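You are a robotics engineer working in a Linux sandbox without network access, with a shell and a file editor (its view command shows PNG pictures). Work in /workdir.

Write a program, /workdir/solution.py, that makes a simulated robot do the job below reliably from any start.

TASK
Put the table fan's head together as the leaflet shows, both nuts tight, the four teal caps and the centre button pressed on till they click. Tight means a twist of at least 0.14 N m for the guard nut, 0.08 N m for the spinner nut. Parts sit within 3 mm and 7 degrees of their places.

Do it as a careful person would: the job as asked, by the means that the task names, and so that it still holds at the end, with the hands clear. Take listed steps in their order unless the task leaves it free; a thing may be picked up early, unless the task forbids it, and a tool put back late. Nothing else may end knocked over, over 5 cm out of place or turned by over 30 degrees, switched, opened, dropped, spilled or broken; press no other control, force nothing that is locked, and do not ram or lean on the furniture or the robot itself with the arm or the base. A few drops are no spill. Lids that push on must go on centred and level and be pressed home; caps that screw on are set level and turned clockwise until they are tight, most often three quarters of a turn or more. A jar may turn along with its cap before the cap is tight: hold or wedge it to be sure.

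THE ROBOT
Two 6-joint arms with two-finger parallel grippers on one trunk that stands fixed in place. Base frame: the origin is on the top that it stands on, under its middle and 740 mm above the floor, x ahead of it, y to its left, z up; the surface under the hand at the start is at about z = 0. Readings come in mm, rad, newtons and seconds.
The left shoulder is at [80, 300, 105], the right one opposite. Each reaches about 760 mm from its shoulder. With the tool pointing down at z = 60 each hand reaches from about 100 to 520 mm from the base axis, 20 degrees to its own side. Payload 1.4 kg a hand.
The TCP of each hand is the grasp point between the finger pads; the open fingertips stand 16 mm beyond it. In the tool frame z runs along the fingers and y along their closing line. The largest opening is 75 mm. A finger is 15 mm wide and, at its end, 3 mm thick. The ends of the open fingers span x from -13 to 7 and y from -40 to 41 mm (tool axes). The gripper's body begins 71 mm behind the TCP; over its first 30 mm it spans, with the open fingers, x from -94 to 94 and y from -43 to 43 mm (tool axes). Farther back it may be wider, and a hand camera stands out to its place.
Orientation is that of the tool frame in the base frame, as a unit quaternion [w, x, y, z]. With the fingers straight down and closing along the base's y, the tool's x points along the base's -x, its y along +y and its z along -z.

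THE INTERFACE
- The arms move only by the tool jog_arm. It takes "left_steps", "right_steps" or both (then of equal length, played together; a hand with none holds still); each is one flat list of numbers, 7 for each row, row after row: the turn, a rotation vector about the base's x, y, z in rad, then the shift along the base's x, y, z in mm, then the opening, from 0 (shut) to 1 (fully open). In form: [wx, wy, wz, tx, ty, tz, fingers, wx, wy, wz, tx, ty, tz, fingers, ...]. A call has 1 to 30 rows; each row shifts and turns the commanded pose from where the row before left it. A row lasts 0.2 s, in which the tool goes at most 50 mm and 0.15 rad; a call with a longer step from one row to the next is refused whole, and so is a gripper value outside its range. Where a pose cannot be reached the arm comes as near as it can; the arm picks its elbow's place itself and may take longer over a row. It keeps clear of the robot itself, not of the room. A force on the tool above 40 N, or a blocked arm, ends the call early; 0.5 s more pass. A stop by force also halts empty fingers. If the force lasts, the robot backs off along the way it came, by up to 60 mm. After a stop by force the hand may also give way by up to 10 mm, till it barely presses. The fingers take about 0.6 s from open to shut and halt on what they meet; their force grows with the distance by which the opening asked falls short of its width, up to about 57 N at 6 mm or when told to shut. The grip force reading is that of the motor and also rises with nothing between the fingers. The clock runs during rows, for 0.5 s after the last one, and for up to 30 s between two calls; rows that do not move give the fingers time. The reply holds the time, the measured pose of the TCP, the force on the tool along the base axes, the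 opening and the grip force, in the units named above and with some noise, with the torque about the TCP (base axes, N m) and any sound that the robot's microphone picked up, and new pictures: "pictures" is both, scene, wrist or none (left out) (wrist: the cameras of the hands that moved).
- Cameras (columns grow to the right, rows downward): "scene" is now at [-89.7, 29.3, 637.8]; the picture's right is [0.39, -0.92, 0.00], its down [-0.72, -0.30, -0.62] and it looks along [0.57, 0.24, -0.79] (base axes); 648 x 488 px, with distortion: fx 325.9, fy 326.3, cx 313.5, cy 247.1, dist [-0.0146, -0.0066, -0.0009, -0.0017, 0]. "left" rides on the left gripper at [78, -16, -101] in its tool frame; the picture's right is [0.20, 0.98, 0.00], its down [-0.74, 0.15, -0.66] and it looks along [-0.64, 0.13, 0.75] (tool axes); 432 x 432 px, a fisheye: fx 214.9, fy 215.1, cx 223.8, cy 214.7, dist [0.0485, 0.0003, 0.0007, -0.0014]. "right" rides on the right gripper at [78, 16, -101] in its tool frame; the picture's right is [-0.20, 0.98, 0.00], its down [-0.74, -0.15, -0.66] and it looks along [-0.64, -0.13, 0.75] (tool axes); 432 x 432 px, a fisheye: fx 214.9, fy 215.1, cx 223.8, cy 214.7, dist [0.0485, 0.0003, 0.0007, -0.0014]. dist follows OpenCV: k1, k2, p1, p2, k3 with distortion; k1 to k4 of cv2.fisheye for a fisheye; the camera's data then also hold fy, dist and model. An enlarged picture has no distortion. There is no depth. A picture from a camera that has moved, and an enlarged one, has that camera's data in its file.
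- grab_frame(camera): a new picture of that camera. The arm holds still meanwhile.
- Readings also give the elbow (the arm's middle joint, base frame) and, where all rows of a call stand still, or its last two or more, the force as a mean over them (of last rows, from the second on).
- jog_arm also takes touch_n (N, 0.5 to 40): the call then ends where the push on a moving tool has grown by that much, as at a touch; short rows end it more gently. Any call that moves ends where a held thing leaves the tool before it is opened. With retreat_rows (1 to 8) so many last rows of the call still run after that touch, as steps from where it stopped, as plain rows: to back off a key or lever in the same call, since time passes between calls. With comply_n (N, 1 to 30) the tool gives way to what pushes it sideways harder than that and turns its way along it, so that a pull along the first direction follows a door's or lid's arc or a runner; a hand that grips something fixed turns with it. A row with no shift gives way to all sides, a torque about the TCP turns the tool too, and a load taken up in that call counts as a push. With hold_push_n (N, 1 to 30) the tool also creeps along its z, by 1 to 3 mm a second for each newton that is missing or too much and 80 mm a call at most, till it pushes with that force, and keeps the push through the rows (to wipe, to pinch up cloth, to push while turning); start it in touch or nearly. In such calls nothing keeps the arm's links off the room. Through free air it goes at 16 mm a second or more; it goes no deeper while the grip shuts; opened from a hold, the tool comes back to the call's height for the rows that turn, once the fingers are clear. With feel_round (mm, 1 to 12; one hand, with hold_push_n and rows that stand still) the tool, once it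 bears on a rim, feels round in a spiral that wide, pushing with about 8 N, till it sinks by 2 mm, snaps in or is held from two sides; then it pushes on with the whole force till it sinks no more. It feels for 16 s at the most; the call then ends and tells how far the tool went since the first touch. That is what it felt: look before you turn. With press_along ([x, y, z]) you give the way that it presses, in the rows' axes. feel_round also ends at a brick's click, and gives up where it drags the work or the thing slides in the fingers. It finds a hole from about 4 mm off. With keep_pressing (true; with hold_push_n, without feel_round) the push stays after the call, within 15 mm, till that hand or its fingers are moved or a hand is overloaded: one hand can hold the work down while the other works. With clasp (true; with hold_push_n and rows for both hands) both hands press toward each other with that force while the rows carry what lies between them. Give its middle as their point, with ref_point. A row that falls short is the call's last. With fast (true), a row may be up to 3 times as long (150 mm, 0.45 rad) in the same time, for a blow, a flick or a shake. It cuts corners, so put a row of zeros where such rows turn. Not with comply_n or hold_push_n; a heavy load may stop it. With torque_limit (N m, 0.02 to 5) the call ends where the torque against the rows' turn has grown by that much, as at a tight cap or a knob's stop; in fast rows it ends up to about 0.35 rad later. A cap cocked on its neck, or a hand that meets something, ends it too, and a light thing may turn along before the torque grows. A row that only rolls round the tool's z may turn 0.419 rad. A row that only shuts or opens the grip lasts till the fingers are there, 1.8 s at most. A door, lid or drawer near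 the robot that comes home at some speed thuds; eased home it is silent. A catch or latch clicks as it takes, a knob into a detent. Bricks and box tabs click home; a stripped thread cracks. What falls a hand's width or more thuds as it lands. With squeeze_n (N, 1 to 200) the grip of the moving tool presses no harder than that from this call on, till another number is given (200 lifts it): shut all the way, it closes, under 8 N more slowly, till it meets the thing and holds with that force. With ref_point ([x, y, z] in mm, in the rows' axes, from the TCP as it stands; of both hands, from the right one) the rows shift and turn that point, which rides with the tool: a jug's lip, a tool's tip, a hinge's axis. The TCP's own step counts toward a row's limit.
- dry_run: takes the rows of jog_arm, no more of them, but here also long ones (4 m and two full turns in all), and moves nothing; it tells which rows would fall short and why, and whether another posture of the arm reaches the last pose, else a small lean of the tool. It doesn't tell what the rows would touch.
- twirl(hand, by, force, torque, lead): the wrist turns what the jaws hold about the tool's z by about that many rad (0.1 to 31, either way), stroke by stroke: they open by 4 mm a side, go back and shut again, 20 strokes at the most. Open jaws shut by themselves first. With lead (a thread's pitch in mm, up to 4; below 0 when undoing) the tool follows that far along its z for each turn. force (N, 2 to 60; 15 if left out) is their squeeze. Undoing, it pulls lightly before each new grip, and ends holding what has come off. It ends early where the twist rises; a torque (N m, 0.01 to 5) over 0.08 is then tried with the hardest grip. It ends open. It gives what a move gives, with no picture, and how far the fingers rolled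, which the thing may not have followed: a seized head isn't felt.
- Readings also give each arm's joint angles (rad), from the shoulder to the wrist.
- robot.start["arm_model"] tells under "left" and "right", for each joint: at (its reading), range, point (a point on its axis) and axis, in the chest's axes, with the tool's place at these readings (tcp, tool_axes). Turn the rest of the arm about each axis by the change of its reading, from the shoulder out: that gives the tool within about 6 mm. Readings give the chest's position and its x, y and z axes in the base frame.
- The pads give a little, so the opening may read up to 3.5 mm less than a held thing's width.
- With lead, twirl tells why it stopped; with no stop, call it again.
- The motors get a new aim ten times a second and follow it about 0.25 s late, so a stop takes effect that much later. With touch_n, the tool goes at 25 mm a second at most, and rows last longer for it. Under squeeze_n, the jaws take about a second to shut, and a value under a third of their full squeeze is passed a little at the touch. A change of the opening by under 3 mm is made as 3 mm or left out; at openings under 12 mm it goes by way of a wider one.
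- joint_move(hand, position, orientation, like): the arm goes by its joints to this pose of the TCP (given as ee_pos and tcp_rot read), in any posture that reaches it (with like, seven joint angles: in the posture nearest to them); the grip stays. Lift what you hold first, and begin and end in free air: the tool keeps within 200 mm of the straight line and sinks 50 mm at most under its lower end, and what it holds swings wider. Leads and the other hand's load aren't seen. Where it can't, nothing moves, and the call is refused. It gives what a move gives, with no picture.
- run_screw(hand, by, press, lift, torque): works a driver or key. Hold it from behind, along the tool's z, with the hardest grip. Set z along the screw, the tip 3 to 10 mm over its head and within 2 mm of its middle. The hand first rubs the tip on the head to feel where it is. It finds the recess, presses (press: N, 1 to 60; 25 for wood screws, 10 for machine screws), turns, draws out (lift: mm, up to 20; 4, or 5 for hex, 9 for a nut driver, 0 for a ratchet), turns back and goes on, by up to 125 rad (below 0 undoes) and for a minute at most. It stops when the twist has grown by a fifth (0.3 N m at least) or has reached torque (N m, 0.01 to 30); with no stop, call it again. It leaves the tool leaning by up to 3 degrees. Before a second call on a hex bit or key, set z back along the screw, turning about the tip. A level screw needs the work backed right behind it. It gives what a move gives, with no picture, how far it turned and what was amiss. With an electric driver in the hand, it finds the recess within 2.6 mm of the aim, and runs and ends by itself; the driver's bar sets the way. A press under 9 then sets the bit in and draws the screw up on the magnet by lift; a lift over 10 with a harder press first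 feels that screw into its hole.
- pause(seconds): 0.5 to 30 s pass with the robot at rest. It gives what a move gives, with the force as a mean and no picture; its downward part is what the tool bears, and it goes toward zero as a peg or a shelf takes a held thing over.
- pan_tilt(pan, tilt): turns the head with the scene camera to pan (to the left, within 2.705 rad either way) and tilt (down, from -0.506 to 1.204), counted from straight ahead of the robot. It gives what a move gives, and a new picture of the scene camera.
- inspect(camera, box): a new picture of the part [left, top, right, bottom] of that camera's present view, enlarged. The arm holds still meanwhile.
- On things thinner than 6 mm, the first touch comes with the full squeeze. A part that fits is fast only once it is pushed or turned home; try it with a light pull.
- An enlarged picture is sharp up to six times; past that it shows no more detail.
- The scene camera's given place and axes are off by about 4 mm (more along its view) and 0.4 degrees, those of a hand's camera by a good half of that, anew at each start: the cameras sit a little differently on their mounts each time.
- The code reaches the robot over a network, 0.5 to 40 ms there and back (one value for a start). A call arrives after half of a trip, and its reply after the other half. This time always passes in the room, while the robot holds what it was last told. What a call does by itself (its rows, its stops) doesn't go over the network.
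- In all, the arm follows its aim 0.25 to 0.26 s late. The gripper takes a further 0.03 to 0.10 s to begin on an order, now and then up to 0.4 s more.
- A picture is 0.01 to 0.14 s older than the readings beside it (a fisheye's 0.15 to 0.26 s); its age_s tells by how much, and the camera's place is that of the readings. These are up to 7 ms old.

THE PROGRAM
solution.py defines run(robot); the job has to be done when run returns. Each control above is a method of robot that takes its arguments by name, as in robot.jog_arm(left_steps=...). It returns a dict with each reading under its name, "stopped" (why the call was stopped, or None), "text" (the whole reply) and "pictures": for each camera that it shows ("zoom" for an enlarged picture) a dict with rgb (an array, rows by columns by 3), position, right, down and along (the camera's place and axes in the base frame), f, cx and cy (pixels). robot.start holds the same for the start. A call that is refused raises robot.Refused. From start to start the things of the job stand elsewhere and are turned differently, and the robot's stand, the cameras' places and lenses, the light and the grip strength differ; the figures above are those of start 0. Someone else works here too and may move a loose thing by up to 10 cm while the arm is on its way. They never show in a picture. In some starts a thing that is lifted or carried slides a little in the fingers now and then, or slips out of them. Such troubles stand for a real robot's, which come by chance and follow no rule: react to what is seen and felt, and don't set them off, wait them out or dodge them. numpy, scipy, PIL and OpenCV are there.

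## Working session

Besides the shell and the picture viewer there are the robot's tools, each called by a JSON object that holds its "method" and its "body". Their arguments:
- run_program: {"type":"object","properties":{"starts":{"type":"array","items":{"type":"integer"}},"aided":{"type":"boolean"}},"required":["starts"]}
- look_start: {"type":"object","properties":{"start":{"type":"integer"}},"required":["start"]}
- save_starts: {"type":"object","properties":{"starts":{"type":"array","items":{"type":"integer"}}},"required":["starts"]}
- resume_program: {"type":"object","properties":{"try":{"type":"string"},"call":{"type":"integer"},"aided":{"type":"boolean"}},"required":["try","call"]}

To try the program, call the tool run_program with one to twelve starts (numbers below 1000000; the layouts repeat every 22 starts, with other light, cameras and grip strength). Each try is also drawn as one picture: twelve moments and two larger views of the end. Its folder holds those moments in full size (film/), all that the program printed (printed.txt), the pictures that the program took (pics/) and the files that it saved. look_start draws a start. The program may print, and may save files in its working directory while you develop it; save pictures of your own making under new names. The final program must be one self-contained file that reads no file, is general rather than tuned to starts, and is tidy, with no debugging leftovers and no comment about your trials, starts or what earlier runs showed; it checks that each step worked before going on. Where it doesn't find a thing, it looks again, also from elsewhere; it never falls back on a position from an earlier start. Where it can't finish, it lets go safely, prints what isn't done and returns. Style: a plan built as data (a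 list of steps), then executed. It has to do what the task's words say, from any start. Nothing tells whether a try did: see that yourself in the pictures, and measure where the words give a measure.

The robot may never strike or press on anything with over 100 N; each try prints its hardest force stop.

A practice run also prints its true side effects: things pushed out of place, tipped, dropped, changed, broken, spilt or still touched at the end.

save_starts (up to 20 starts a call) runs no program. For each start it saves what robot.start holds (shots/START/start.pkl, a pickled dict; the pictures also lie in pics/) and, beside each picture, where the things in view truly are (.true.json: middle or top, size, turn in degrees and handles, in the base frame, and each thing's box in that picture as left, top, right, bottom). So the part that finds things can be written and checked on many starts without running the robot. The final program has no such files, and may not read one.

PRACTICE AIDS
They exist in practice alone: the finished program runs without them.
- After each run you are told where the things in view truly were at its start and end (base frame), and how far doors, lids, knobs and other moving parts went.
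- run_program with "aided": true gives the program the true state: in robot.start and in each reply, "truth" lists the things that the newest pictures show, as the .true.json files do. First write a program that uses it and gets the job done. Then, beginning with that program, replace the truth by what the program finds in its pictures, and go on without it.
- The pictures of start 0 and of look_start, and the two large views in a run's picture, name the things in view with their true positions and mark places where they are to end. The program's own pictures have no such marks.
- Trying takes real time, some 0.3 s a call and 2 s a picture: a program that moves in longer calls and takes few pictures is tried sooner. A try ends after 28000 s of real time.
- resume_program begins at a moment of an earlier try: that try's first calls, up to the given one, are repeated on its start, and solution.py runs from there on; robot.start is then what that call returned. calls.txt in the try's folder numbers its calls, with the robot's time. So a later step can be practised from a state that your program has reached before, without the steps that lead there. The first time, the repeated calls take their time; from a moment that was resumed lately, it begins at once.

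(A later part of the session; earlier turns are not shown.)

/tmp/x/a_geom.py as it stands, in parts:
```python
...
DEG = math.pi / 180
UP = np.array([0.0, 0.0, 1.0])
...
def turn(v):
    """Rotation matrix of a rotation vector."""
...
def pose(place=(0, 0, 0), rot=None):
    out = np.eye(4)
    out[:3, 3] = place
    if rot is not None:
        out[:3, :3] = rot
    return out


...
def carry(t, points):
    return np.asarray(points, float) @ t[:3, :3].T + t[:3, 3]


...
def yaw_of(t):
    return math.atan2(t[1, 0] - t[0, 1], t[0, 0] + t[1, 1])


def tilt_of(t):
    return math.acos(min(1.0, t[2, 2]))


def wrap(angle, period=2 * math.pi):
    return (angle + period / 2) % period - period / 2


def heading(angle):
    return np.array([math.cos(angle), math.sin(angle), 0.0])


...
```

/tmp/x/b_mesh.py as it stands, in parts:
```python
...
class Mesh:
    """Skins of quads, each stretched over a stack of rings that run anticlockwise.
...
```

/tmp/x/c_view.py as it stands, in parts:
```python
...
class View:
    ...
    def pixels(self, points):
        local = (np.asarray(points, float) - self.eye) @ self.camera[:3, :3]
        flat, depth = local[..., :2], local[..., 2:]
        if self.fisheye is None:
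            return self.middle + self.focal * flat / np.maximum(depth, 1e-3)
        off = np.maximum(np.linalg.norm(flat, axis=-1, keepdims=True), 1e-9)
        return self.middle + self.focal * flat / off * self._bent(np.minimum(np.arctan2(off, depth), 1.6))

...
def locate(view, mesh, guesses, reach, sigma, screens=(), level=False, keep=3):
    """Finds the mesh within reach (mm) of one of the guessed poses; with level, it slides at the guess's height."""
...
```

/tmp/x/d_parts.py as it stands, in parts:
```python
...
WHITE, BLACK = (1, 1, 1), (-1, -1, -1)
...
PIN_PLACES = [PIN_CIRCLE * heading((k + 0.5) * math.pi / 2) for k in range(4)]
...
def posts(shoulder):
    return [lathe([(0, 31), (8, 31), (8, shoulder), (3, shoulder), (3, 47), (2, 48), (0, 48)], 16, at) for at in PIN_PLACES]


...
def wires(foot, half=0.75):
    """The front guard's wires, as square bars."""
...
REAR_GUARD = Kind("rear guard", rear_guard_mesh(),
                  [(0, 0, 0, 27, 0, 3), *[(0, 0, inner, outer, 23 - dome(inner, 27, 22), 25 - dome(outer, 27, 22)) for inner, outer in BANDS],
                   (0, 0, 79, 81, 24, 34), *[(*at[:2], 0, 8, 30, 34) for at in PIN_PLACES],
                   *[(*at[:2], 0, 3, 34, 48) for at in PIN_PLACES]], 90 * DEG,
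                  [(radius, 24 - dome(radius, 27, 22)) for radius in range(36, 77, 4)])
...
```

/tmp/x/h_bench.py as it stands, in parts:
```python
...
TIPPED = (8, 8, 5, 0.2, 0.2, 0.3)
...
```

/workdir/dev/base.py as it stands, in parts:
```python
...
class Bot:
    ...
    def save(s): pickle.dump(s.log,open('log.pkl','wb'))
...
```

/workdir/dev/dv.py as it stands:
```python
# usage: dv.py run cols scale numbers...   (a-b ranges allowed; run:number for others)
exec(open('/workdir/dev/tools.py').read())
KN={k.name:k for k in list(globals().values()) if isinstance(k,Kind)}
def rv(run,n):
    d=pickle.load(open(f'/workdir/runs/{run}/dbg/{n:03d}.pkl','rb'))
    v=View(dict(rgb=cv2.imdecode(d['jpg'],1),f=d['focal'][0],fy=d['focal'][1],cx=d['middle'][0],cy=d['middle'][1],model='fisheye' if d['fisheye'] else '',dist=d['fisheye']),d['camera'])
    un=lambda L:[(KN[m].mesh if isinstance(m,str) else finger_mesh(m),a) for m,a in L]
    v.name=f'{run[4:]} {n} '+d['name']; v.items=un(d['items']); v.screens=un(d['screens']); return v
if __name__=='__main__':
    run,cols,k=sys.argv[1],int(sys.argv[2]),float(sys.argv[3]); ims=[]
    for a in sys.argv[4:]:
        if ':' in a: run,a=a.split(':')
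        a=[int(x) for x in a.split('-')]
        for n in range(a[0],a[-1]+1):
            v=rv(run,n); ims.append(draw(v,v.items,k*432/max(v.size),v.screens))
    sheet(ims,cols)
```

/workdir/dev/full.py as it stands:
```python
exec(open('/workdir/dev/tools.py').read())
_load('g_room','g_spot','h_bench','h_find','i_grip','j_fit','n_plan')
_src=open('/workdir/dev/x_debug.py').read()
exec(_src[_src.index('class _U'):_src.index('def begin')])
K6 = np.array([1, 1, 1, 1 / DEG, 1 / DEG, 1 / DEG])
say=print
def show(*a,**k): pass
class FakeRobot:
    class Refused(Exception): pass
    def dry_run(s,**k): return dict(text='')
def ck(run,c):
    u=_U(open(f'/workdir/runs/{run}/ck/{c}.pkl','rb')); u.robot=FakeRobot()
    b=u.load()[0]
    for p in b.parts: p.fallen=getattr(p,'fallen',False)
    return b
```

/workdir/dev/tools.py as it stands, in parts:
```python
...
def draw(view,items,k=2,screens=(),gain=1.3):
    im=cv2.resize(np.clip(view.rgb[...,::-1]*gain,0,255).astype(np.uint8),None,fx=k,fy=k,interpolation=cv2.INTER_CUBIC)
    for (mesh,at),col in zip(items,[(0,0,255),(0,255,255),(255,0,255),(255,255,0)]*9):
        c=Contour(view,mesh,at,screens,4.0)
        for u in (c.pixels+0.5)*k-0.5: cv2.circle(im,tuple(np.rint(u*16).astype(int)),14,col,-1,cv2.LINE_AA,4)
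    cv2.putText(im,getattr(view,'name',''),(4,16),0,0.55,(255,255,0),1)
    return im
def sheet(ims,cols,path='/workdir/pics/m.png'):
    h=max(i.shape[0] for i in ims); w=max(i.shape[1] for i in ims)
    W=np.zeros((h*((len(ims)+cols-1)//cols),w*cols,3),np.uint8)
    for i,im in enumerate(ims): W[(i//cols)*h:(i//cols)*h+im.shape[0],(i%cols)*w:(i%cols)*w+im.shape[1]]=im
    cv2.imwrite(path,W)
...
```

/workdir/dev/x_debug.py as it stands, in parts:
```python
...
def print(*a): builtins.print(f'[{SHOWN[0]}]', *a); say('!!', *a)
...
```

```bash
cd /workdir; python -c "
import json,glob
for s in range(22):
  try:
    d=json.load(open(f'shots/{s}/pics/000_scene.true.json'))
  except Exception as e: print(s,e); continue
  print(s,[(t['centre'],t['size'],t['yaw'],t['tilt'],t['foot_top_z']) for t in d['things'] if 'leaflet' in t['name']],[(t['centre'],t['yaw']) for t in d['things'] if 'rear' in t['name']])
"; python -c "
from PIL import Image
W=Image.new('RGB',(1296,864))
for k,s in enumerate((20,42,64)):
  W.paste(Image.open(f'shots/{s}/pics/000_right.png').convert('RGB'),(432*k,0)); W.paste(Image.open(f'shots/{s}/pics/000_left.png').convert('RGB'),(432*k,432))
W.save('pics/m.png')"
```

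```text
0 [([500.0, -171.0, 133.0], [420.0, 193.0, 265.0], 177.0, 0, [0.0, 265.0])] [([775.0, 83.0, 35.0], -180.0)]
1 [([467.0, -166.0, 133.0], [420.0, 193.0, 265.0], 178.0, 0, [0.0, 265.0])] [([775.0, 83.0, 35.0], 180.0)]
2 [([439.0, -161.0, 133.0], [420.0, 193.0, 265.0], -174.0, 0, [0.0, 265.0])] [([775.0, 83.0, 35.0], 180.0)]
3 [([446.0, -151.0, 133.0], [420.0, 193.0, 265.0], 177.0, 0, [0.0, 265.0])] [([775.0, 83.0, 35.0], -180.0)]
4 [([548.0, -165.0, 133.0], [420.0, 193.0, 265.0], 173.0, 0, [0.0, 265.0])] [([775.0, 83.0, 35.0], 180.0)]
5 [([556.0, -154.0, 133.0], [420.0, 193.0, 265.0], 178.0, 0, [0.0, 265.0])] [([712.0, 89.0, 35.0], 179.0)]
6 [([463.0, -170.0, 133.0], [420.0, 193.0, 265.0], -178.0, 0, [0.0, 265.0])] [([775.0, 83.0, 35.0], 180.0)]
7 [([410.0, -165.0, 133.0], [420.0, 193.0, 265.0], 176.0, 0, [0.0, 265.0])] [([719.0, 65.0, 35.0], 177.0)]
8 [([480.0, -165.0, 133.0], [420.0, 193.0, 265.0], 180.0, 0, [0.0, 265.0])] [([677.0, 70.0, 35.0], 79.0)]
9 [([484.0, -181.0, 133.0], [420.0, 193.0, 265.0], 175.0, 0, [0.0, 265.0])] [([775.0, 83.0, 35.0], -180.0)]
10 [([509.0, -158.0, 133.0], [420.0, 193.0, 265.0], 176.0, 0, [0.0, 265.0])] [([775.0, 83.0, 35.0], -180.0)]
11 [([475.0, -176.0, 133.0], [420.0, 193.0, 265.0], 176.0, 0, [0.0, 265.0])] [([775.0, 83.0, 35.0], 180.0)]
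12 [([487.0, -181.0, 133.0], [420.0, 193.0, 265.0], 173.0, 0, [0.0, 265.0])] [([775.0, 83.0, 35.0], 180.0)]
13 [([584.0, -146.0, 133.0], [420.0, 193.0, 265.0], -179.0, 0, [0.0, 265.0])] [([775.0, 83.0, 35.0], -180.0)]
14 [([583.0, -147.0, 133.0], [420.0, 193.0, 265.0], -177.0, 0, [0.0, 265.0])] [([775.0, 83.0, 35.0], 180.0)]
15 [([505.0, -176.0, 133.0], [420.0, 193.0, 265.0], -179.0, 0, [0.0, 265.0])] [([775.0, 83.0, 35.0], 180.0)]
16 [([585.0, -163.0, 133.0], [420.0, 193.0, 265.0], -177.0, 0, [0.0, 265.0])] [([775.0, 83.0, 35.0], -180.0)]
17 [([529.0, -183.0, 133.0], [420.0, 193.0, 265.0], 178.0, 0, [0.0, 265.0])] [([775.0, 83.0, 35.0], -180.0)]
18 [([515.0, -165.0, 133.0], [420.0, 193.0, 265.0], 176.0, 0, [0.0, 265.0])] [([676.0, 76.0, 35.0], -177.0)]
19 [([472.0, -177.0, 133.0], [420.0, 193.0, 265.0], 176.0, 0, [0.0, 265.0])] [([775.0, 83.0, 35.0], 180.0)]
20 [] [([774.0, 79.0, 49.0], -168.0)]
21 [([465.0, -169.0, 133.0], [420.0, 193.0, 265.0], -176.0, 0, [0.0, 265.0])] [([775.0, 83.0, 35.0], -180.0)]
```

View /workdir/pics/m.png

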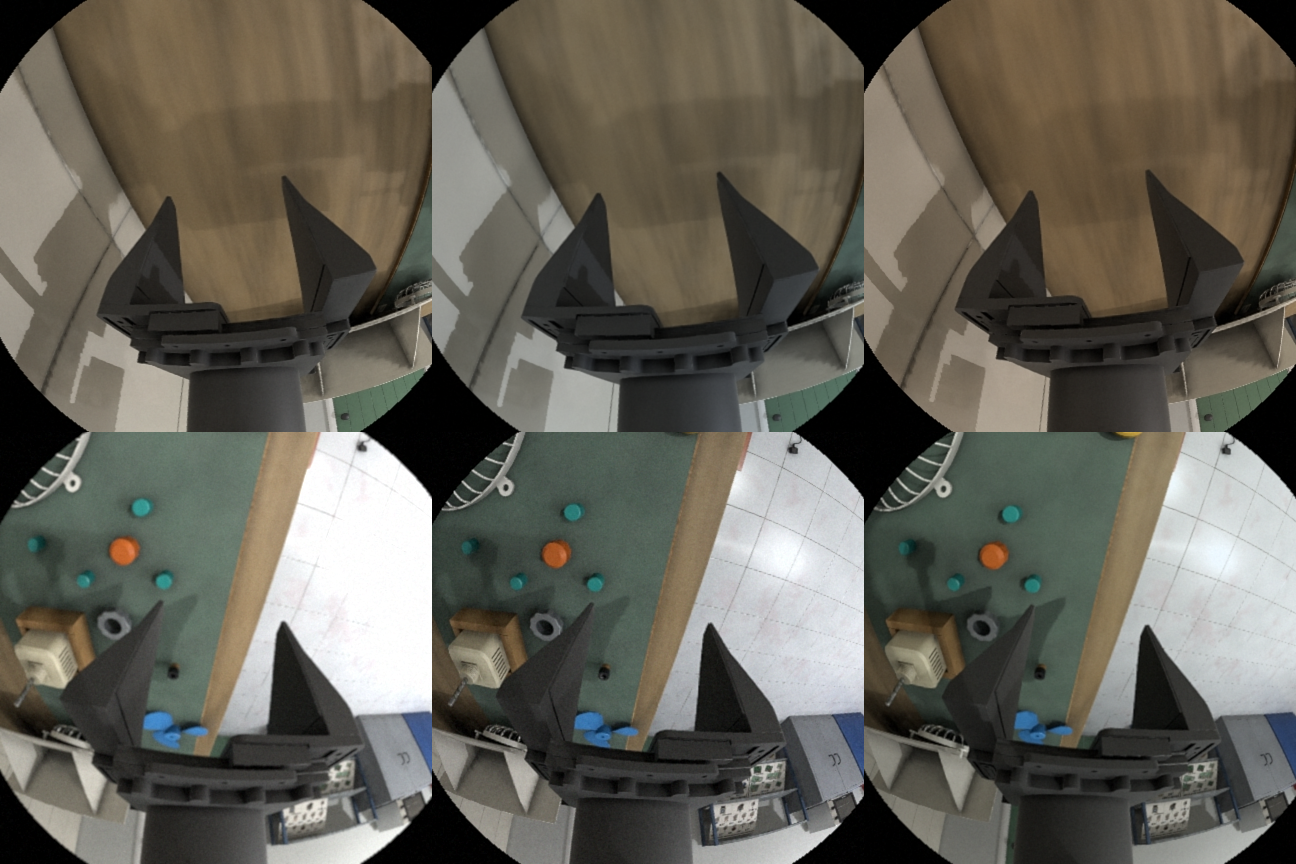

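```bash
cd /workdir; cat > dev/w9.py <<'EOF'
exec(open('/workdir/dev/dv.py').read().split("if __name__")[0])
import json
for n in range(1,161):
    d=pickle.load(open(f'/workdir/runs/055_start20/dbg/{n:03d}.pkl','rb'))
    if 'lookout' in d['name'] and n<56: print(n,d['name'],d['camera'][:3,3].round())
from PIL import Image
W=Image.new('RGB',(1500,1000))
W.paste(Image.open('shots/20/pics/000_scene.png').convert('RGB').crop((290,50,490,183)).resize((750,500),Image.BICUBIC),(0,0))
W.paste(Image.open('shots/42/pics/000_scene.png').convert('RGB').crop((370,35,570,168)).resize((750,500),Image.BICUBIC),(750,0))
v=rv('055_start20',14); W.paste(Image.fromarray(v.rgb).crop((0,130,210,270)).resize((750,500),Image.BICUBIC),(0,500))
W.paste(Image.open('shots/20/pics/000_left.png').convert('RGB').crop((0,270,210,410)).resize((750,500),Image.BICUBIC),(750,500))
W.save('pics/m.png')
EOF
python dev/w9.py
```

```text
1 lookout 300 -15 [260. 229. 269.]
14 lookout 490 -8 [429. 233. 240.]
27 lookout 340 -20 [295. 198. 266.]
39 lookout 200 -50 [123. 204. 269.]
42 lookout 170 -12 [149. 266. 258.]
43 lookout 340 2 [312. 294. 269.]
44 lookout 470 -22 [386. 153. 246.]
47 lookout 420 -35 [315. 106. 252.]
48 lookout 270 -35 [203. 183. 269.]
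53 lookout 180 -70 [ 80. 200. 261.]
54 lookout 180 15 [161. 312. 261.]
55 lookout 490 3 [434. 305. 241.]
```

View /workdir/pics/m.png

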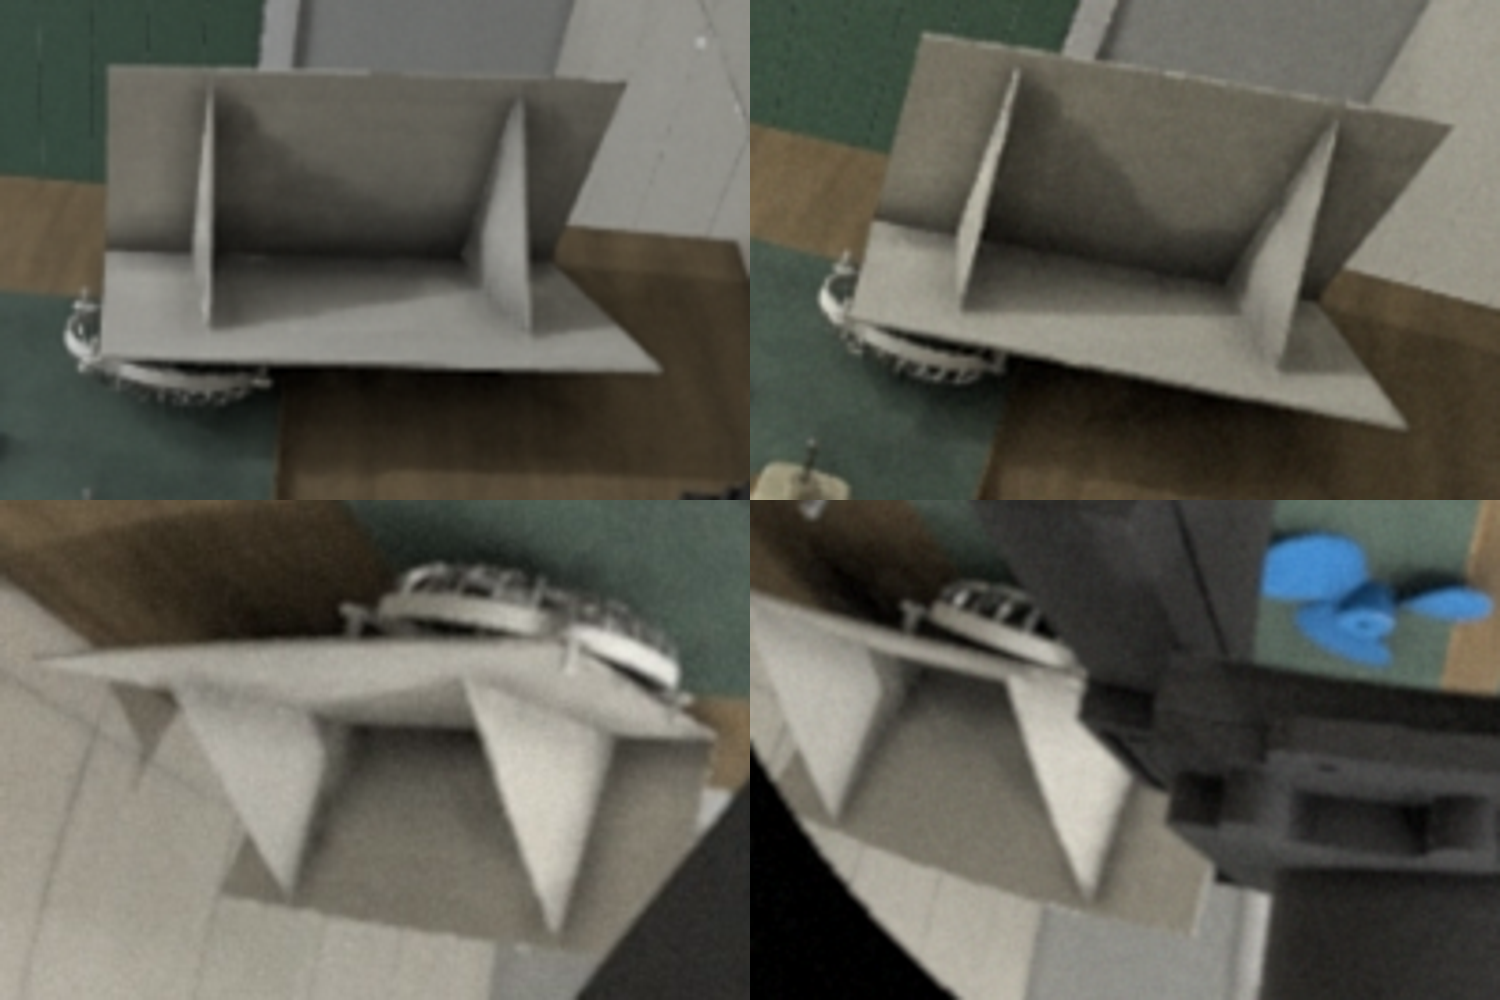

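```bash
cd /workdir; cat > dev/w9.py <<'EOF'
exec(open('/workdir/dev/dv.py').read().split("if __name__")[0])
import json
from scipy.optimize import least_squares
np.set_printoptions(precision=1,suppress=True,linewidth=200)
def sc(s):
    d=json.load(open(f'/workdir/shots/{s}/pics/000_scene.json'))
    R=np.array([d['right'],d['down'],d['along']]); K=np.array([[d['f'],0,d['cx']],[0,d['fy'],d['cy']],[0,0,1]])
    return lambda P: cv2.projectPoints((np.array(P,float)-d['position'])@R.T,np.zeros(3),np.zeros(3),K,np.array(d['dist'],float))[0][:,0]
o20=np.array([(108,66),(627,82),(105,251),(555,262),(102,357),(662,372)])/3.75+(290,50)-.5
o42=np.array([(171,33),(703,125),(124,220),(570,300),(102,316),(658,430)])/3.75+(370,35)-.5
oh=np.array([(222,395),(714,237),(560,143),(35,160)])/3.571+(0,130)-.5
v=rv('055_start20',14); f20,f42=sc(20),sc(42)
def model(p):
    T=pose(p[:3],turn(p[3:6])); L1,L2,a=p[6:]
    up=L2*np.array([-math.cos(a),0,math.sin(a)]); lo=np.array([-L1,0,0]); w=np.array([0,210,0])
    return carry(T,[up+w,up-w,w,-w,lo+w,lo-w])
def res(p):
    P=model(p); return np.r_[(f20(P)-o20).ravel(),(f42(P)-o42).ravel(),0.5*(v.pixels(P[[1,2,4,5]]-[7,-2,0])-oh).ravel()]
r=least_squares(res,[900,-80,10,0,0.3,0,200,250,1.2]); print(r.x[:3],r.x[3:6]/DEG,r.x[6:8],r.x[8]/DEG); print(model(r.x)); print(res(r.x))
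EOF
python dev/w9.py
```

```text
[1013.7  -51.7    8.3] [-0.8 15.4  7.1] [289.3 181.7] 64.98183201151537
[[ 957.7  152.4  188. ]
 [1009.5 -264.4  186.8]
 [ 987.8  156.7    9. ]
 [1039.6 -260.1    7.7]
 [ 711.   122.1   85.7]
 [ 762.8 -294.7   84.4]]
[-0.7 -1.2 -1.5 -2.7 -0.4 -1.4 -1.3 -2.  -0.9 -1.6 -1.4 -2.6  1.5  2.3  0.5  2.1  0.7  1.7  0.1  2.8  0.2  2.4 -0.3  2.  -0.6  0.5 -0.9  1.6 -0.7  0.5 -0.6 -0.1]
```

```bash
cd /workdir; cat dev/g_spot.py; cat dev/tools.py | head -60; cat dev/b_mesh.py | sed -n 1,50p
```

```text
# ---------------------------------------------------------------- spotting things from afar

CELL = 2.0
GRID = np.stack(np.meshgrid(np.arange(0, 1000, CELL), np.arange(-200, 560, CELL), indexing="ij"), -1)


class Look:
    """How a kind shows: its tint against the board (log ratios of red and of blue to green, and of the brightness),
    the bands that bear it (inner and outer radius, height), the quality of a fit that can be trusted, and the heights
    over the board at which it may stand."""

    def __init__(self, tint, bands, trusted=0.5, feet=(0.0,)):
        self.tint, self.bands, self.trusted, self.feet = np.array(tint), bands, trusted, feet

    def likeness(self, tints):
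        """How far each tint is this one's, from 0 to 1."""
        strength = math.hypot(*self.tint[:2])
        spread = np.array([0.04 + 0.2 * strength] * 2 + [0.25 + 0.4 * strength])
        own, tints = self.tint / spread, tints / spread
        share = np.clip(tints @ own / (own @ own), 0, 1.3)
        return (np.minimum(share, 1) ** 2 * np.exp(-((tints - share[..., None] * own) ** 2).sum(-1) / 2)).astype(np.float32)

    def has_hue(self, view, points):
        """Whether the view has this hue, whatever its brightness, within the outline of the points."""
        inside = cv2.fillConvexPoly(np.zeros(view.rgb.shape[:2], np.uint8), cv2.convexHull(view.pixels(points).astype(np.int32)), 1) > 0
        hues = tints_of(view.rgb, 1.5)[..., :2]
        return np.linalg.norm(np.median(hues[inside], 0) - np.median(hues[~inside], 0) - self.tint[:2]) < 0.2 + 0.5 * math.hypot(*self.tint[:2])


LOOKS = {
    HOUSING: Look((0.19, -0.05, 0.55), [(12, 28, 62)]),
    REAR_GUARD: Look((0.12, 0.04, 0.5), [(78, 82, 29), (17, 26, 3)]),
    FRONT_GUARD: Look((0.12, 0.04, 0.5), [(78, 82, 5), (9, 21, 42)]),
    PROPELLER: Look((-0.42, 0.42, 0.13), [(5, 14, 20), (28, 56, 9)]),
    GUARD_NUT: Look((0.11, 0.09, 0.26), [(12, 18, 12)], 0.38),
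    SPINNER_NUT: Look((0.72, -0.62, 0.13), [(0, 10, 13)]),
    BUTTON: Look((0.36, -0.73, 0.39), [(0, 14, 13)]),
    STAND: Look((0.37, -0.28, 0.34), [(8, 12, 8)]),
    CAP: Look((-0.62, 0.06, 0.05), [(0, 5.5, 12)]),
    SPACER: Look((0.12, 0.08, -0.6), [(0, 6, 6)], 0.4, (PEG_SHOULDER, 0.0)),
}


def tints_of(rgb, blur):
    red, green, blue = np.moveaxis(np.log(cv2.GaussianBlur(rgb.astype(np.float32), (0, 0), blur) + 4), -1, 0)
    return np.dstack([red - green, blue - green, (red + green + blue) / 3])


def band_mean(image, inner, outer):
    span = np.arange(-math.ceil(outer / CELL), math.ceil(outer / CELL) + 1) * CELL
    radius = np.hypot(*np.meshgrid(span, span))
    kernel = ((radius >= inner) & (radius <= outer)).astype(np.float32)
    return cv2.filter2D(image, -1, kernel / kernel.sum(), borderType=cv2.BORDER_CONSTANT)


class Chart:
    """A wide view, laid out on level grids. fingers holds the points of each finger."""

    RANGE = 440.0

    def __init__(self, view, fingers):
        self.view, self.levels = view, {}
        pixels = np.dstack(np.indices(view.rgb.shape[:2])[::-1])
        self.free = view.shows(pixels).astype(np.uint8)
        for finger in view.pixels(fingers):
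            cv2.fillConvexPoly(self.free, cv2.convexHull(finger.astype(np.int32)), 0)
            self.free[int(np.percentile(finger[:, 1], 80)):] = 0
        self.free = cv2.erode(self.free, np.ones((7, 7), np.uint8)).astype(np.float32)
        self.near = np.linalg.norm(GRID - view.eye[:2], axis=-1) < self.RANGE
        ground = np.linalg.norm(view.on_level(pixels, BOARD) - view.eye, axis=-1) < self.RANGE
        tints = tints_of(view.rgb, 2.5)[ground & (self.free > 0)]
        board = np.median(tints[np.argsort(tints[:, 0] + tints[:, 1])[:len(tints) // 5]], 0)
        board = np.median(tints[np.abs(tints - board)[:, :2].max(1) < 0.08], 0)
        self.tints = tints_of(view.rgb, 0.7) - board
        self.bare = (np.abs(self.laid(tints_of(view.rgb, 1.7) - board, BOARD)[..., :2]).max(-1) < 0.07) * self.seen(BOARD)

    def laid(self, image, z):
        if z not in self.levels:
            self.levels[z] = self.view.pixels(np.dstack([GRID, np.full(GRID.shape[:2], z)]))
        return sample(image, self.levels[z])

    def seen(self, z):
        return self.laid(self.free, z) * self.near

    def spots(self, kind, most=8):
        """The likeliest places of things of this kind, on or next to the board, each with its score."""
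        look = LOOKS[kind]
        like, foot = look.likeness(self.tints) * self.free, BOARD + look.feet[0]
        score = 1.0
        for inner, outer, height in look.bands:
            seen = band_mean(self.seen(foot + height), inner, outer)
            score = score * band_mean(self.laid(like, foot + height) * self.near, inner, outer).clip(0) / np.maximum(seen, 0.75)
        around = np.minimum(self.laid(like, foot), self.laid(like, foot + look.bands[0][2]))
        edge = max(outer for _, outer, _ in look.bands) * 1.15 + 4
        score = score ** (1 / len(look.bands)) - band_mean(around, edge, edge + 8)
        score *= np.minimum(band_mean(self.bare, kind.radius, kind.radius + 24) / 0.15, 1) * (GRID[..., 1] > OWN_SIDE)
        found = []
        while len(found) < most and score.max() > 0.3:
            cell = np.unravel_index(np.argmax(score), score.shape)
            found.append((float(score[cell]), np.r_[GRID[cell], foot]))
            score[np.linalg.norm(GRID - GRID[cell], axis=-1) < min(1.8 * kind.radius, 45) + 3] = 0
        return found
import sys,json,glob,pickle,os
def _load(*names):
    for n in names: exec(compile(open(f'/workdir/dev/{n}.py').read(),n+'.py','exec'),globals())
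_load('a_geom','b_mesh','c_view','d_parts','e_arm','f_hand')
np.set_printoptions(precision=2,suppress=True,linewidth=170)
def load_view(path):
    c=json.load(open(path[:-4]+'.json')); c['rgb']=cv2.imread(path)[...,::-1].copy()
    R=Rotation.from_matrix(np.array([c['right'],c['down'],c['along']]).T).as_matrix()
    v=View(c,pose(c['position'],R)); v.name=os.path.basename(path)[:-4]; return v
def draw(view,items,k=2,screens=(),gain=1.3):
    im=cv2.resize(np.clip(view.rgb[...,::-1]*gain,0,255).astype(np.uint8),None,fx=k,fy=k,interpolation=cv2.INTER_CUBIC)
    for (mesh,at),col in zip(items,[(0,0,255),(0,255,255),(255,0,255),(255,255,0)]*9):
        c=Contour(view,mesh,at,screens,4.0)
        for u in (c.pixels+0.5)*k-0.5: cv2.circle(im,tuple(np.rint(u*16).astype(int)),14,col,-1,cv2.LINE_AA,4)
    cv2.putText(im,getattr(view,'name',''),(4,16),0,0.55,(255,255,0),1)
    return im
def sheet(ims,cols,path='/workdir/pics/m.png'):
    h=max(i.shape[0] for i in ims); w=max(i.shape[1] for i in ims)
    W=np.zeros((h*((len(ims)+cols-1)//cols),w*cols,3),np.uint8)
    for i,im in enumerate(ims): W[(i//cols)*h:(i//cols)*h+im.shape[0],(i%cols)*w:(i%cols)*w+im.shape[1]]=im
    cv2.imwrite(path,W)
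def dimfit(views,ats,build,P,free,reaches=(8,6,4,3,2,2),sig=None):
    """joint fit of per-view poses and shape parameters"""
    P=dict(P); ats=list(ats); P0=dict(P); nf=len(free)
    for reach in reaches:
        mesh=build(P); F=[]
        for v,at in zip(views,ats):
            c=Contour(v,mesh,at,(),3.0); off,cl=nearest_edges(v,c,reach); F.append((c,(c.pixels*c.normals).sum(1)+off,cl))
        def miss(mesh,ats):
            out=[]
            for v,at,(c,aim,cl) in zip(views,ats,F):
                a,b=mesh.points[c.ends[:,0]],mesh.points[c.ends[:,1]]
                out.append((v.pixels(carry(at,a+(b-a)*c.share[:,None]))*c.normals).sum(1)-aim)
            return np.concatenate(out)
        cl=np.concatenate([f[2] for f in F]); m=miss(mesh,ats); J=[]
        for k in free:
            Q=dict(P);Q[k]+=1e-2; J.append((miss(build(Q),ats)-m)/1e-2)
        for i in range(len(ats)):
            for d in np.diag([1e-2]*3+[1e-4]*3):
                A=list(ats);A[i]=nudged(A[i],d); J.append((miss(mesh,A)-m)/d.max())
        J=np.stack(J,1); x=np.zeros(J.shape[1]); S=np.r_[np.full(nf,1.0),np.tile(sig if sig is not None else [.01]*3+[100]*3,len(ats))]
        for wd in (1,.7,.5,.4):
            r=m+J@x; w=cl/(1+(r/(wd*reach))**2)**2; H=J.T@(J*w[:,None])+np.diag(S); x-=np.linalg.solve(H,J.T@(w*r)+S*x)
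        for k,d in zip(free,x): P[k]+=d
        ats=[nudged(a,x[nf+6*i:nf+6*i+6]) for i,a in enumerate(ats)]
    r=m+J@x; sd=np.sqrt(np.diag(np.linalg.inv(H)))
    print('q',np.mean((cl>.25)&(abs(r)<1.2)).round(2),{k:f'{P[k]:.2f}±{s:.2f}' for k,s in zip(free,sd)})
    return P,ats
def as_view(c):
    R=Rotation.from_matrix(np.array([c['right'],c['down'],c['along']]).T).as_matrix()
    return View(c,pose(c['position'],R))
def dbg_view(path):
    d=pickle.load(open(path,'rb'))
    v=View(dict(rgb=d['rgb'],f=d['focal'][0],fy=d['focal'][1],cx=d['middle'][0],cy=d['middle'][1],model='fisheye' if d['fisheye'] else '',dist=d['fisheye']),d['camera'])
    v.name=os.path.basename(path)[:-4]+' '+d['name']; v.d=d; return v

# ---------------------------------------------------------------- shapes

class Mesh:
    """Skins of quads, each stretched over a stack of rings that run anticlockwise.

    tone is the way in which the thing's colour mostly differs from what lies behind it.
    """

    def __init__(self, *stacks, tone=(0, 0, 0)):
        self.tone = np.array(tone, float)
        points, quads, edges, count, faces = [], [], [], 0, 0
        for rings in stacks:
            rings = np.asarray(rings, float)
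            m, n = rings.shape[:2]
            at = count + np.arange(m * n).reshape(m, n)
            face = faces + np.arange((m - 1) * n).reshape(m - 1, n)
            after, before = np.roll(at, -1, 1), np.roll(face, 1, 1)
            quads.append(np.stack([at[:-1], after[:-1], after[1:], at[1:]], -1).reshape(-1, 4))
            edges.append(np.stack([at[:-1], at[1:], before, face], -1).reshape(-1, 4))
            edges.append(np.stack([at[1:-1], after[1:-1], face[:-1], face[1:]], -1).reshape(-1, 4))
            if np.allclose(rings[0], rings[-1]):
                edges.append(np.stack([at[0], after[0], face[-1], face[0]], -1))
            points.append(rings.reshape(-1, 3))
            count, faces = count + m * n, faces + face.size
        self.points, self.quads, self.edges = np.vstack(points), np.vstack(quads), np.vstack(edges)
        corner = self.points[self.quads]
        normal = np.cross(corner[:, 2] - corner[:, 0], corner[:, 3] - corner[:, 1])
        self.normals = normal / np.maximum(np.linalg.norm(normal, axis=1, keepdims=True), 1e-9)
        self.sharp = (self.normals[self.edges[:, 2]] * self.normals[self.edges[:, 3]]).sum(1) < 0.85

    def facing(self, eye):
        return ((eye - self.points[self.quads[:, 0]]) * self.normals).sum(1) > 1e-6

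    def contour(self, eye, spacing):
        """Samples on the outlines and creases that face the eye: both ends, the share between, an outline's way out."""
        front = self.facing(eye)
        a, b = front[self.edges[:, 2]], front[self.edges[:, 3]]
        drawn = (a != b) | (a & self.sharp)
        ends = self.edges[drawn, :2]
        out = (self.normals[self.edges[drawn, 2:]].sum(1) * (a != b)[drawn, None])
        ray = self.points[ends] - eye
        ray /= np.linalg.norm(ray, axis=2, keepdims=True)
        run = np.r_[0, np.cumsum(np.linalg.norm(ray[:, 1] - ray[:, 0], axis=1))]
        marks = np.arange(spacing / 2, run[-1], spacing)
        k = np.searchsorted(run, marks) - 1
        return ends[k], (marks - run[k]) / (run[k + 1] - run[k]), out[k]

    def hides(self, eye, points, slack=0.4):
        """Which of the points lie behind this mesh."""
```

```bash
cd /workdir; cat > dev/w10.py <<'EOF'
exec(open('/workdir/dev/full.py').read())
exec(open('/workdir/dev/dv.py').read().split("if __name__")[0].split('\n',2)[2])
b=ck('055_start20',113)
print([(p.kind.name,p.place) for p in b.parts])
ims=[]
for n in (15,57):
    v=rv('055_start20',n); best=[]
    for way in (-10,0,10,20):
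        R=turn(np.cross(UP,heading(way*DEG))*18*DEG)@turn([0,0,12*DEG])
        at=pose(np.array([774-7,79+2,49])-24*R[:,2],R)
        f=locate(v,REAR_GUARD.mesh,[at],20,TIPPED); best.append(f)
        print(way,f.quality,f.count,f.at[:3,3],tilt_of(f.at)/DEG,math.atan2(f.at[1,2],f.at[0,2])/DEG,yaw_of(f.at)/DEG)
    f=max(best,key=lambda f:f.quality); ims.append(draw(v,[(REAR_GUARD.mesh,f.at)],700/max(v.size),gain=0.9)); print(v.size)
sheet(ims,2)
EOF
python dev/w10.py
```

```text
[('housing', array([507.85, 105.74,  11.  ])), ('propeller', array([701.13, 266.95,  11.59])), ('spacer', array([531.15, 264.98,  19.11])), ('front guard', array([256.5 ,  85.77,  13.  ])), ('guard nut', array([469.83, 190.25,  11.69])), ('spinner nut', array([382.66, 206.9 ,  12.68])), ('cap', array([341.92, 222.78,  12.09])), ('cap', array([416.12, 162.04,  11.79])), ('cap', array([407.81, 247.97,  11.7 ])), ('cap', array([378.38, 102.8 ,  11.67])), ('button', array([244.31, 300.35,  12.05])), ('ring stand', array([250.95, 242.06,  11.54]))]
-10 0.35139318885448917 646 [753.68  86.38  30.44] 17.838519001862366 -13.76960489422018 13.03993509837673
0 0.26744186046511625 602 [750.94  62.53  31.7 ] 17.12984488495409 0.48115024337873663 8.399779187615792
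10 0.23452768729641693 614 [748.18  70.59  19.46] 18.771267078220966 2.855385291545132 12.342411316141312
20 0.19102990033222592 602 [755.56  71.14  25.13] 18.109931535211302 19.410988772775028 11.303194663290634
[432 432]
-10 0.35394126738794435 647 [752.97  87.54  31.11] 17.662510282762845 -13.389387521362071 13.105662209546402
0 0.27197346600331673 603 [750.1   63.35  31.63] 17.434826433940138 0.6841361223040442 9.803552885544764
10 0.19769357495881384 607 [750.25  68.61  17.45] 19.22711832272213 4.634329148626763 10.49130128314818
20 0.19934640522875818 612 [752.83  77.64  13.71] 18.77003946459854 11.174724632408058 11.205373388646484
[432 432]
```

View /workdir/pics/m.png

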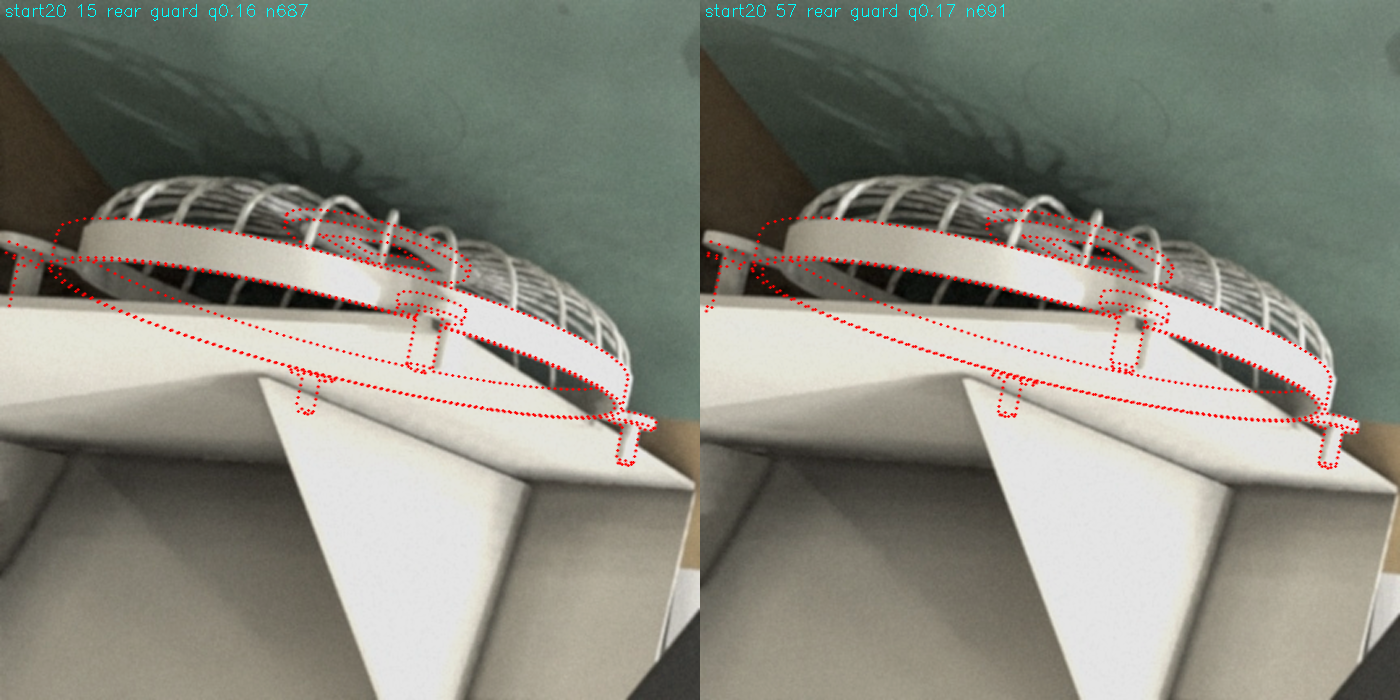

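```bash
cd /workdir; sed -n 50,90p dev/b_mesh.py; cat > dev/w10.py <<'EOF'
exec(open('/workdir/dev/full.py').read())
exec(open('/workdir/dev/dv.py').read().split("if __name__")[0].split('\n',2)[2])
import time
def side_mesh(wires_too):
    arc=np.array([heading(a*DEG) for a in np.linspace(-56.25,146.25,19)])
    band=[[r*way+z*UP for r,z in ((79,24),(79,34),(81,34),(81,24))] for way in arc]
    P=posts(34)
    W=[[np.array(ring)*[1,1,-1]+[0,0,34] for ring in bar[:4]][::-1] for bar in wires(0)] if wires_too else []
    W=[w for k,w in enumerate(W) if abs(wrap((k+.5)*360/28*DEG-45*DEG))<70*DEG]
    return Mesh(band,P[3],P[0],P[1],*W,tone=WHITE)
if __name__=='__main__':
  ims=[]
  for wt in (0,1):
    M=side_mesh(wt); print(len(M.points))
    for n in (15,57):
        v=rv('055_start20',n); t0=time.time()
        spot=np.array([824,78,11.]); away=math.atan2(*(spot-v.eye)[1::-1]); fits=[]
        for tilt in (10,18,26):
          for side in (-30,0,30):
            G=[]
            for yaw in range(-40,45,10):
                R=turn(np.cross(UP,heading(away+side*DEG))*tilt*DEG)@turn([0,0,away+(135+yaw)*DEG])
                at=pose(spot-50*heading(away)+UP*(tilt*0.8),R); G.append(at)
            f=locate(v,M,G,35,(15,15,8,.15,.15,.2),level=True); fits.append(f)
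            print(tilt,side,f'{f.quality:.2f}',f.count,f.at[:3,3],f'{tilt_of(f.at)/DEG:.1f} {math.atan2(f.at[1,2],f.at[0,2])/DEG:.1f} {yaw_of(f.at)/DEG:.1f}',carry(f.at,PIN_PLACES[0]+37*UP))
        print(time.time()-t0)
        f=max(fits,key=lambda f:f.quality); ims.append(draw(v,[(M,f.at)],600/max(v.size),gain=0.9))
  sheet(ims,2)
EOF
python dev/w10.py
```

```text
        """Which of the points lie behind this mesh."""
        front = self.facing(eye)
        corner, normal = self.points[self.quads[front]] - eye, self.normals[front]
        ray = (points - eye).astype(np.float32)
        inside = np.ones((len(ray), len(corner)), bool)
        for k in range(4):
            inside &= ray @ np.cross(corner[:, k], corner[:, k - 1]).T.astype(np.float32) >= 0
        i, j = np.nonzero(inside)
        share = (corner[j, 0] * normal[j]).sum(1) / np.minimum((ray[i] * normal[j]).sum(1), -1e-9)
        hidden = np.zeros(len(ray), bool)
        hidden[i[(1 - share) * np.linalg.norm(ray[i], axis=1) > slack]] = True
        return hidden


def lathe(profile, sides=24, at=(0, 0), phase=0.0):
    """Rings of a round body; the profile (radius, height) runs from the foot outward and up."""
    angle = phase + np.arange(sides) * 2 * math.pi / sides
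    return [np.c_[at[0] + r * np.cos(angle), at[1] + r * np.sin(angle), np.full(sides, z)] for r, z in profile]


def square(profile, corner=0.0, steps=1):
    """Rings of a square body with the profile (half width, height) and rounded corners."""
    rings, widest = [], max(half for half, _ in profile)
    for half, z in profile:
        radius = max(0.0, corner - (widest - half))
        angle = np.array([(k + (j / (steps - 1) if steps > 1 else 0.5)) * math.pi / 2
                          for k in range(4) for j in range(steps)])
        sign = np.repeat([[1, 1], [-1, 1], [-1, -1], [1, -1]], steps, 0)
        rings.append(np.c_[sign * (half - radius) + radius * np.c_[np.cos(angle), np.sin(angle)], np.full(len(angle), z)])
    return rings


def lobed(profile, lobes=10, sides=60):
    """Rings of a knurled body with the profile (radius, depth of the grooves, height)."""
    angle = np.arange(sides) * 2 * math.pi / sides
    groove = (1 - np.cos(lobes * angle)) / 2
    return [np.c_[(r - depth * groove) * np.cos(angle), (r - depth * groove) * np.sin(angle), np.full(sides, z)]
            for r, depth, z in profile]
412
10 -30 0.23 374 [775.17  86.51  17.01] 6.4 -65.3 104.0 [699.09 129.23  62.14]
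10 0 0.34 364 [766.56  85.03  20.51] 9.6 -11.5 104.4 [695.49 129.94  71.33]
10 30 0.33 365 [769.03  82.33  22.19] 8.9 3.9 104.4 [697.33 129.15  70.33]
18 -30 0.22 374 [764.89  94.03  24.26] 17.4 -53.2 141.8 [682.42  72.72  73.19]
18 0 0.62 341 [762.21  87.16  25.06] 18.4 -16.4 100.1 [703.02 134.71  87.4 ]
18 30 0.28 351 [742.4   72.87  28.  ] 16.3 9.7 132.6 [665.22  78.97  88.46]
26 -30 0.30 335 [757.68 123.66  31.55] 25.5 -55.6 83.3 [715.21 174.59 104.02]
26 0 0.33 313 [745.85  84.52  23.48] 24.3 -18.7 94.3 [698.37 136.51  91.98]
26 30 0.28 304 [745.96  73.19  20.36] 25.1 6.0 94.2 [698.58 134.91  80.32]
0.9305787086486816
10 -30 0.25 375 [776.3   83.34  21.73] 9.1 -48.9 132.5 [689.77  82.22  68.24]
10 0 0.33 368 [766.96  85.88  19.96] 9.7 -11.4 104.2 [696.12 131.06  70.87]
10 30 0.32 369 [768.49  83.9   22.38] 9.1 2.4 104.5 [696.85 130.37  70.94]
18 -30 0.25 365 [762.9  100.99  21.02] 18.0 -53.2 124.7 [682.19 105.55  76.84]
18 0 0.59 344 [762.25  88.34  24.94] 18.4 -16.5 100.3 [702.9  135.58  87.36]
18 30 0.27 343 [747.6   73.12  23.81] 16.3 7.1 122.9 [672.39  93.96  83.47]
26 -30 0.26 340 [758.7  123.35  31.76] 25.0 -56.4 82.2 [717.05 175.68 103.71]
26 0 0.34 318 [748.81 112.62  18.45] 22.5 -21.6 97.6 [695.84 160.21  86.12]
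26 30 0.26 310 [747.5   74.52  19.17] 25.3 5.6 94.8 [699.76 135.35  79.77]
0.8679661750793457
588
10 -30 0.26 555 [794.98  89.22  15.8 ] 10.0 -55.1 122.3 [710.47 103.15  63.92]
10 0 0.41 573 [771.43  87.97  26.27] 14.7 -15.9 91.3 [717.27 147.58  82.51]
10 30 0.34 584 [768.19  81.35  29.49] 13.3 -10.0 150.4 [690.98  55.36  84.38]
18 -30 0.27 599 [772.39  95.89  24.96] 18.5 -45.6 132.2 [692.13  89.52  81.24]
18 0 0.64 596 [764.13  86.09  24.17] 18.2 -16.4 100.8 [704.16 132.8   86.4 ]
18 30 0.33 570 [766.94  79.82  24.63] 16.5 -5.7 98.3 [707.62 132.78  82.3 ]
26 -30 0.22 601 [732.02 103.26  28.  ] 27.2 -52.3 73.5 [705.02 161.95 102.01]
26 0 0.32 610 [757.81  95.97  20.61] 23.7 -18.3 131.4 [688.16  94.73  89.87]
26 30 0.29 540 [748.74  65.16  31.28] 26.4 9.3 72.5 [725.82 148.98  77.1 ]
1.2498762607574463
10 -30 0.26 545 [795.27  90.74  16.78] 9.1 -61.8 122.9 [709.41 103.97  62.64]
10 0 0.36 584 [773.87  86.88  26.85] 13.2 -16.2 103.2 [706.86 131.82  82.89]
10 30 0.37 581 [767.53  82.36  28.5 ] 13.9 -11.3 150.1 [690.76  56.44  84.05]
18 -30 0.26 585 [775.09  95.58  22.99] 18.3 -53.9 143.9 [693.26  70.44  71.19]
18 0 0.63 594 [764.43  87.18  23.86] 18.3 -16.5 100.9 [704.35 133.63  86.17]
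18 30 0.47 584 [765.72  83.48  24.19] 17.3 -12.7 99.0 [706.48 133.68  84.36]
26 -30 0.22 613 [731.04 104.46  29.41] 26.8 -52.6 73.3 [703.86 163.65 102.95]
26 0 0.26 598 [753.36 101.42  22.36] 24.5 -18.7 132.9 [684.41  97.24  92.21]
26 30 0.31 620 [742.53  87.    24.14] 30.0 8.6 151.5 [685.55  65.76 101.3 ]
1.2669968605041504
```

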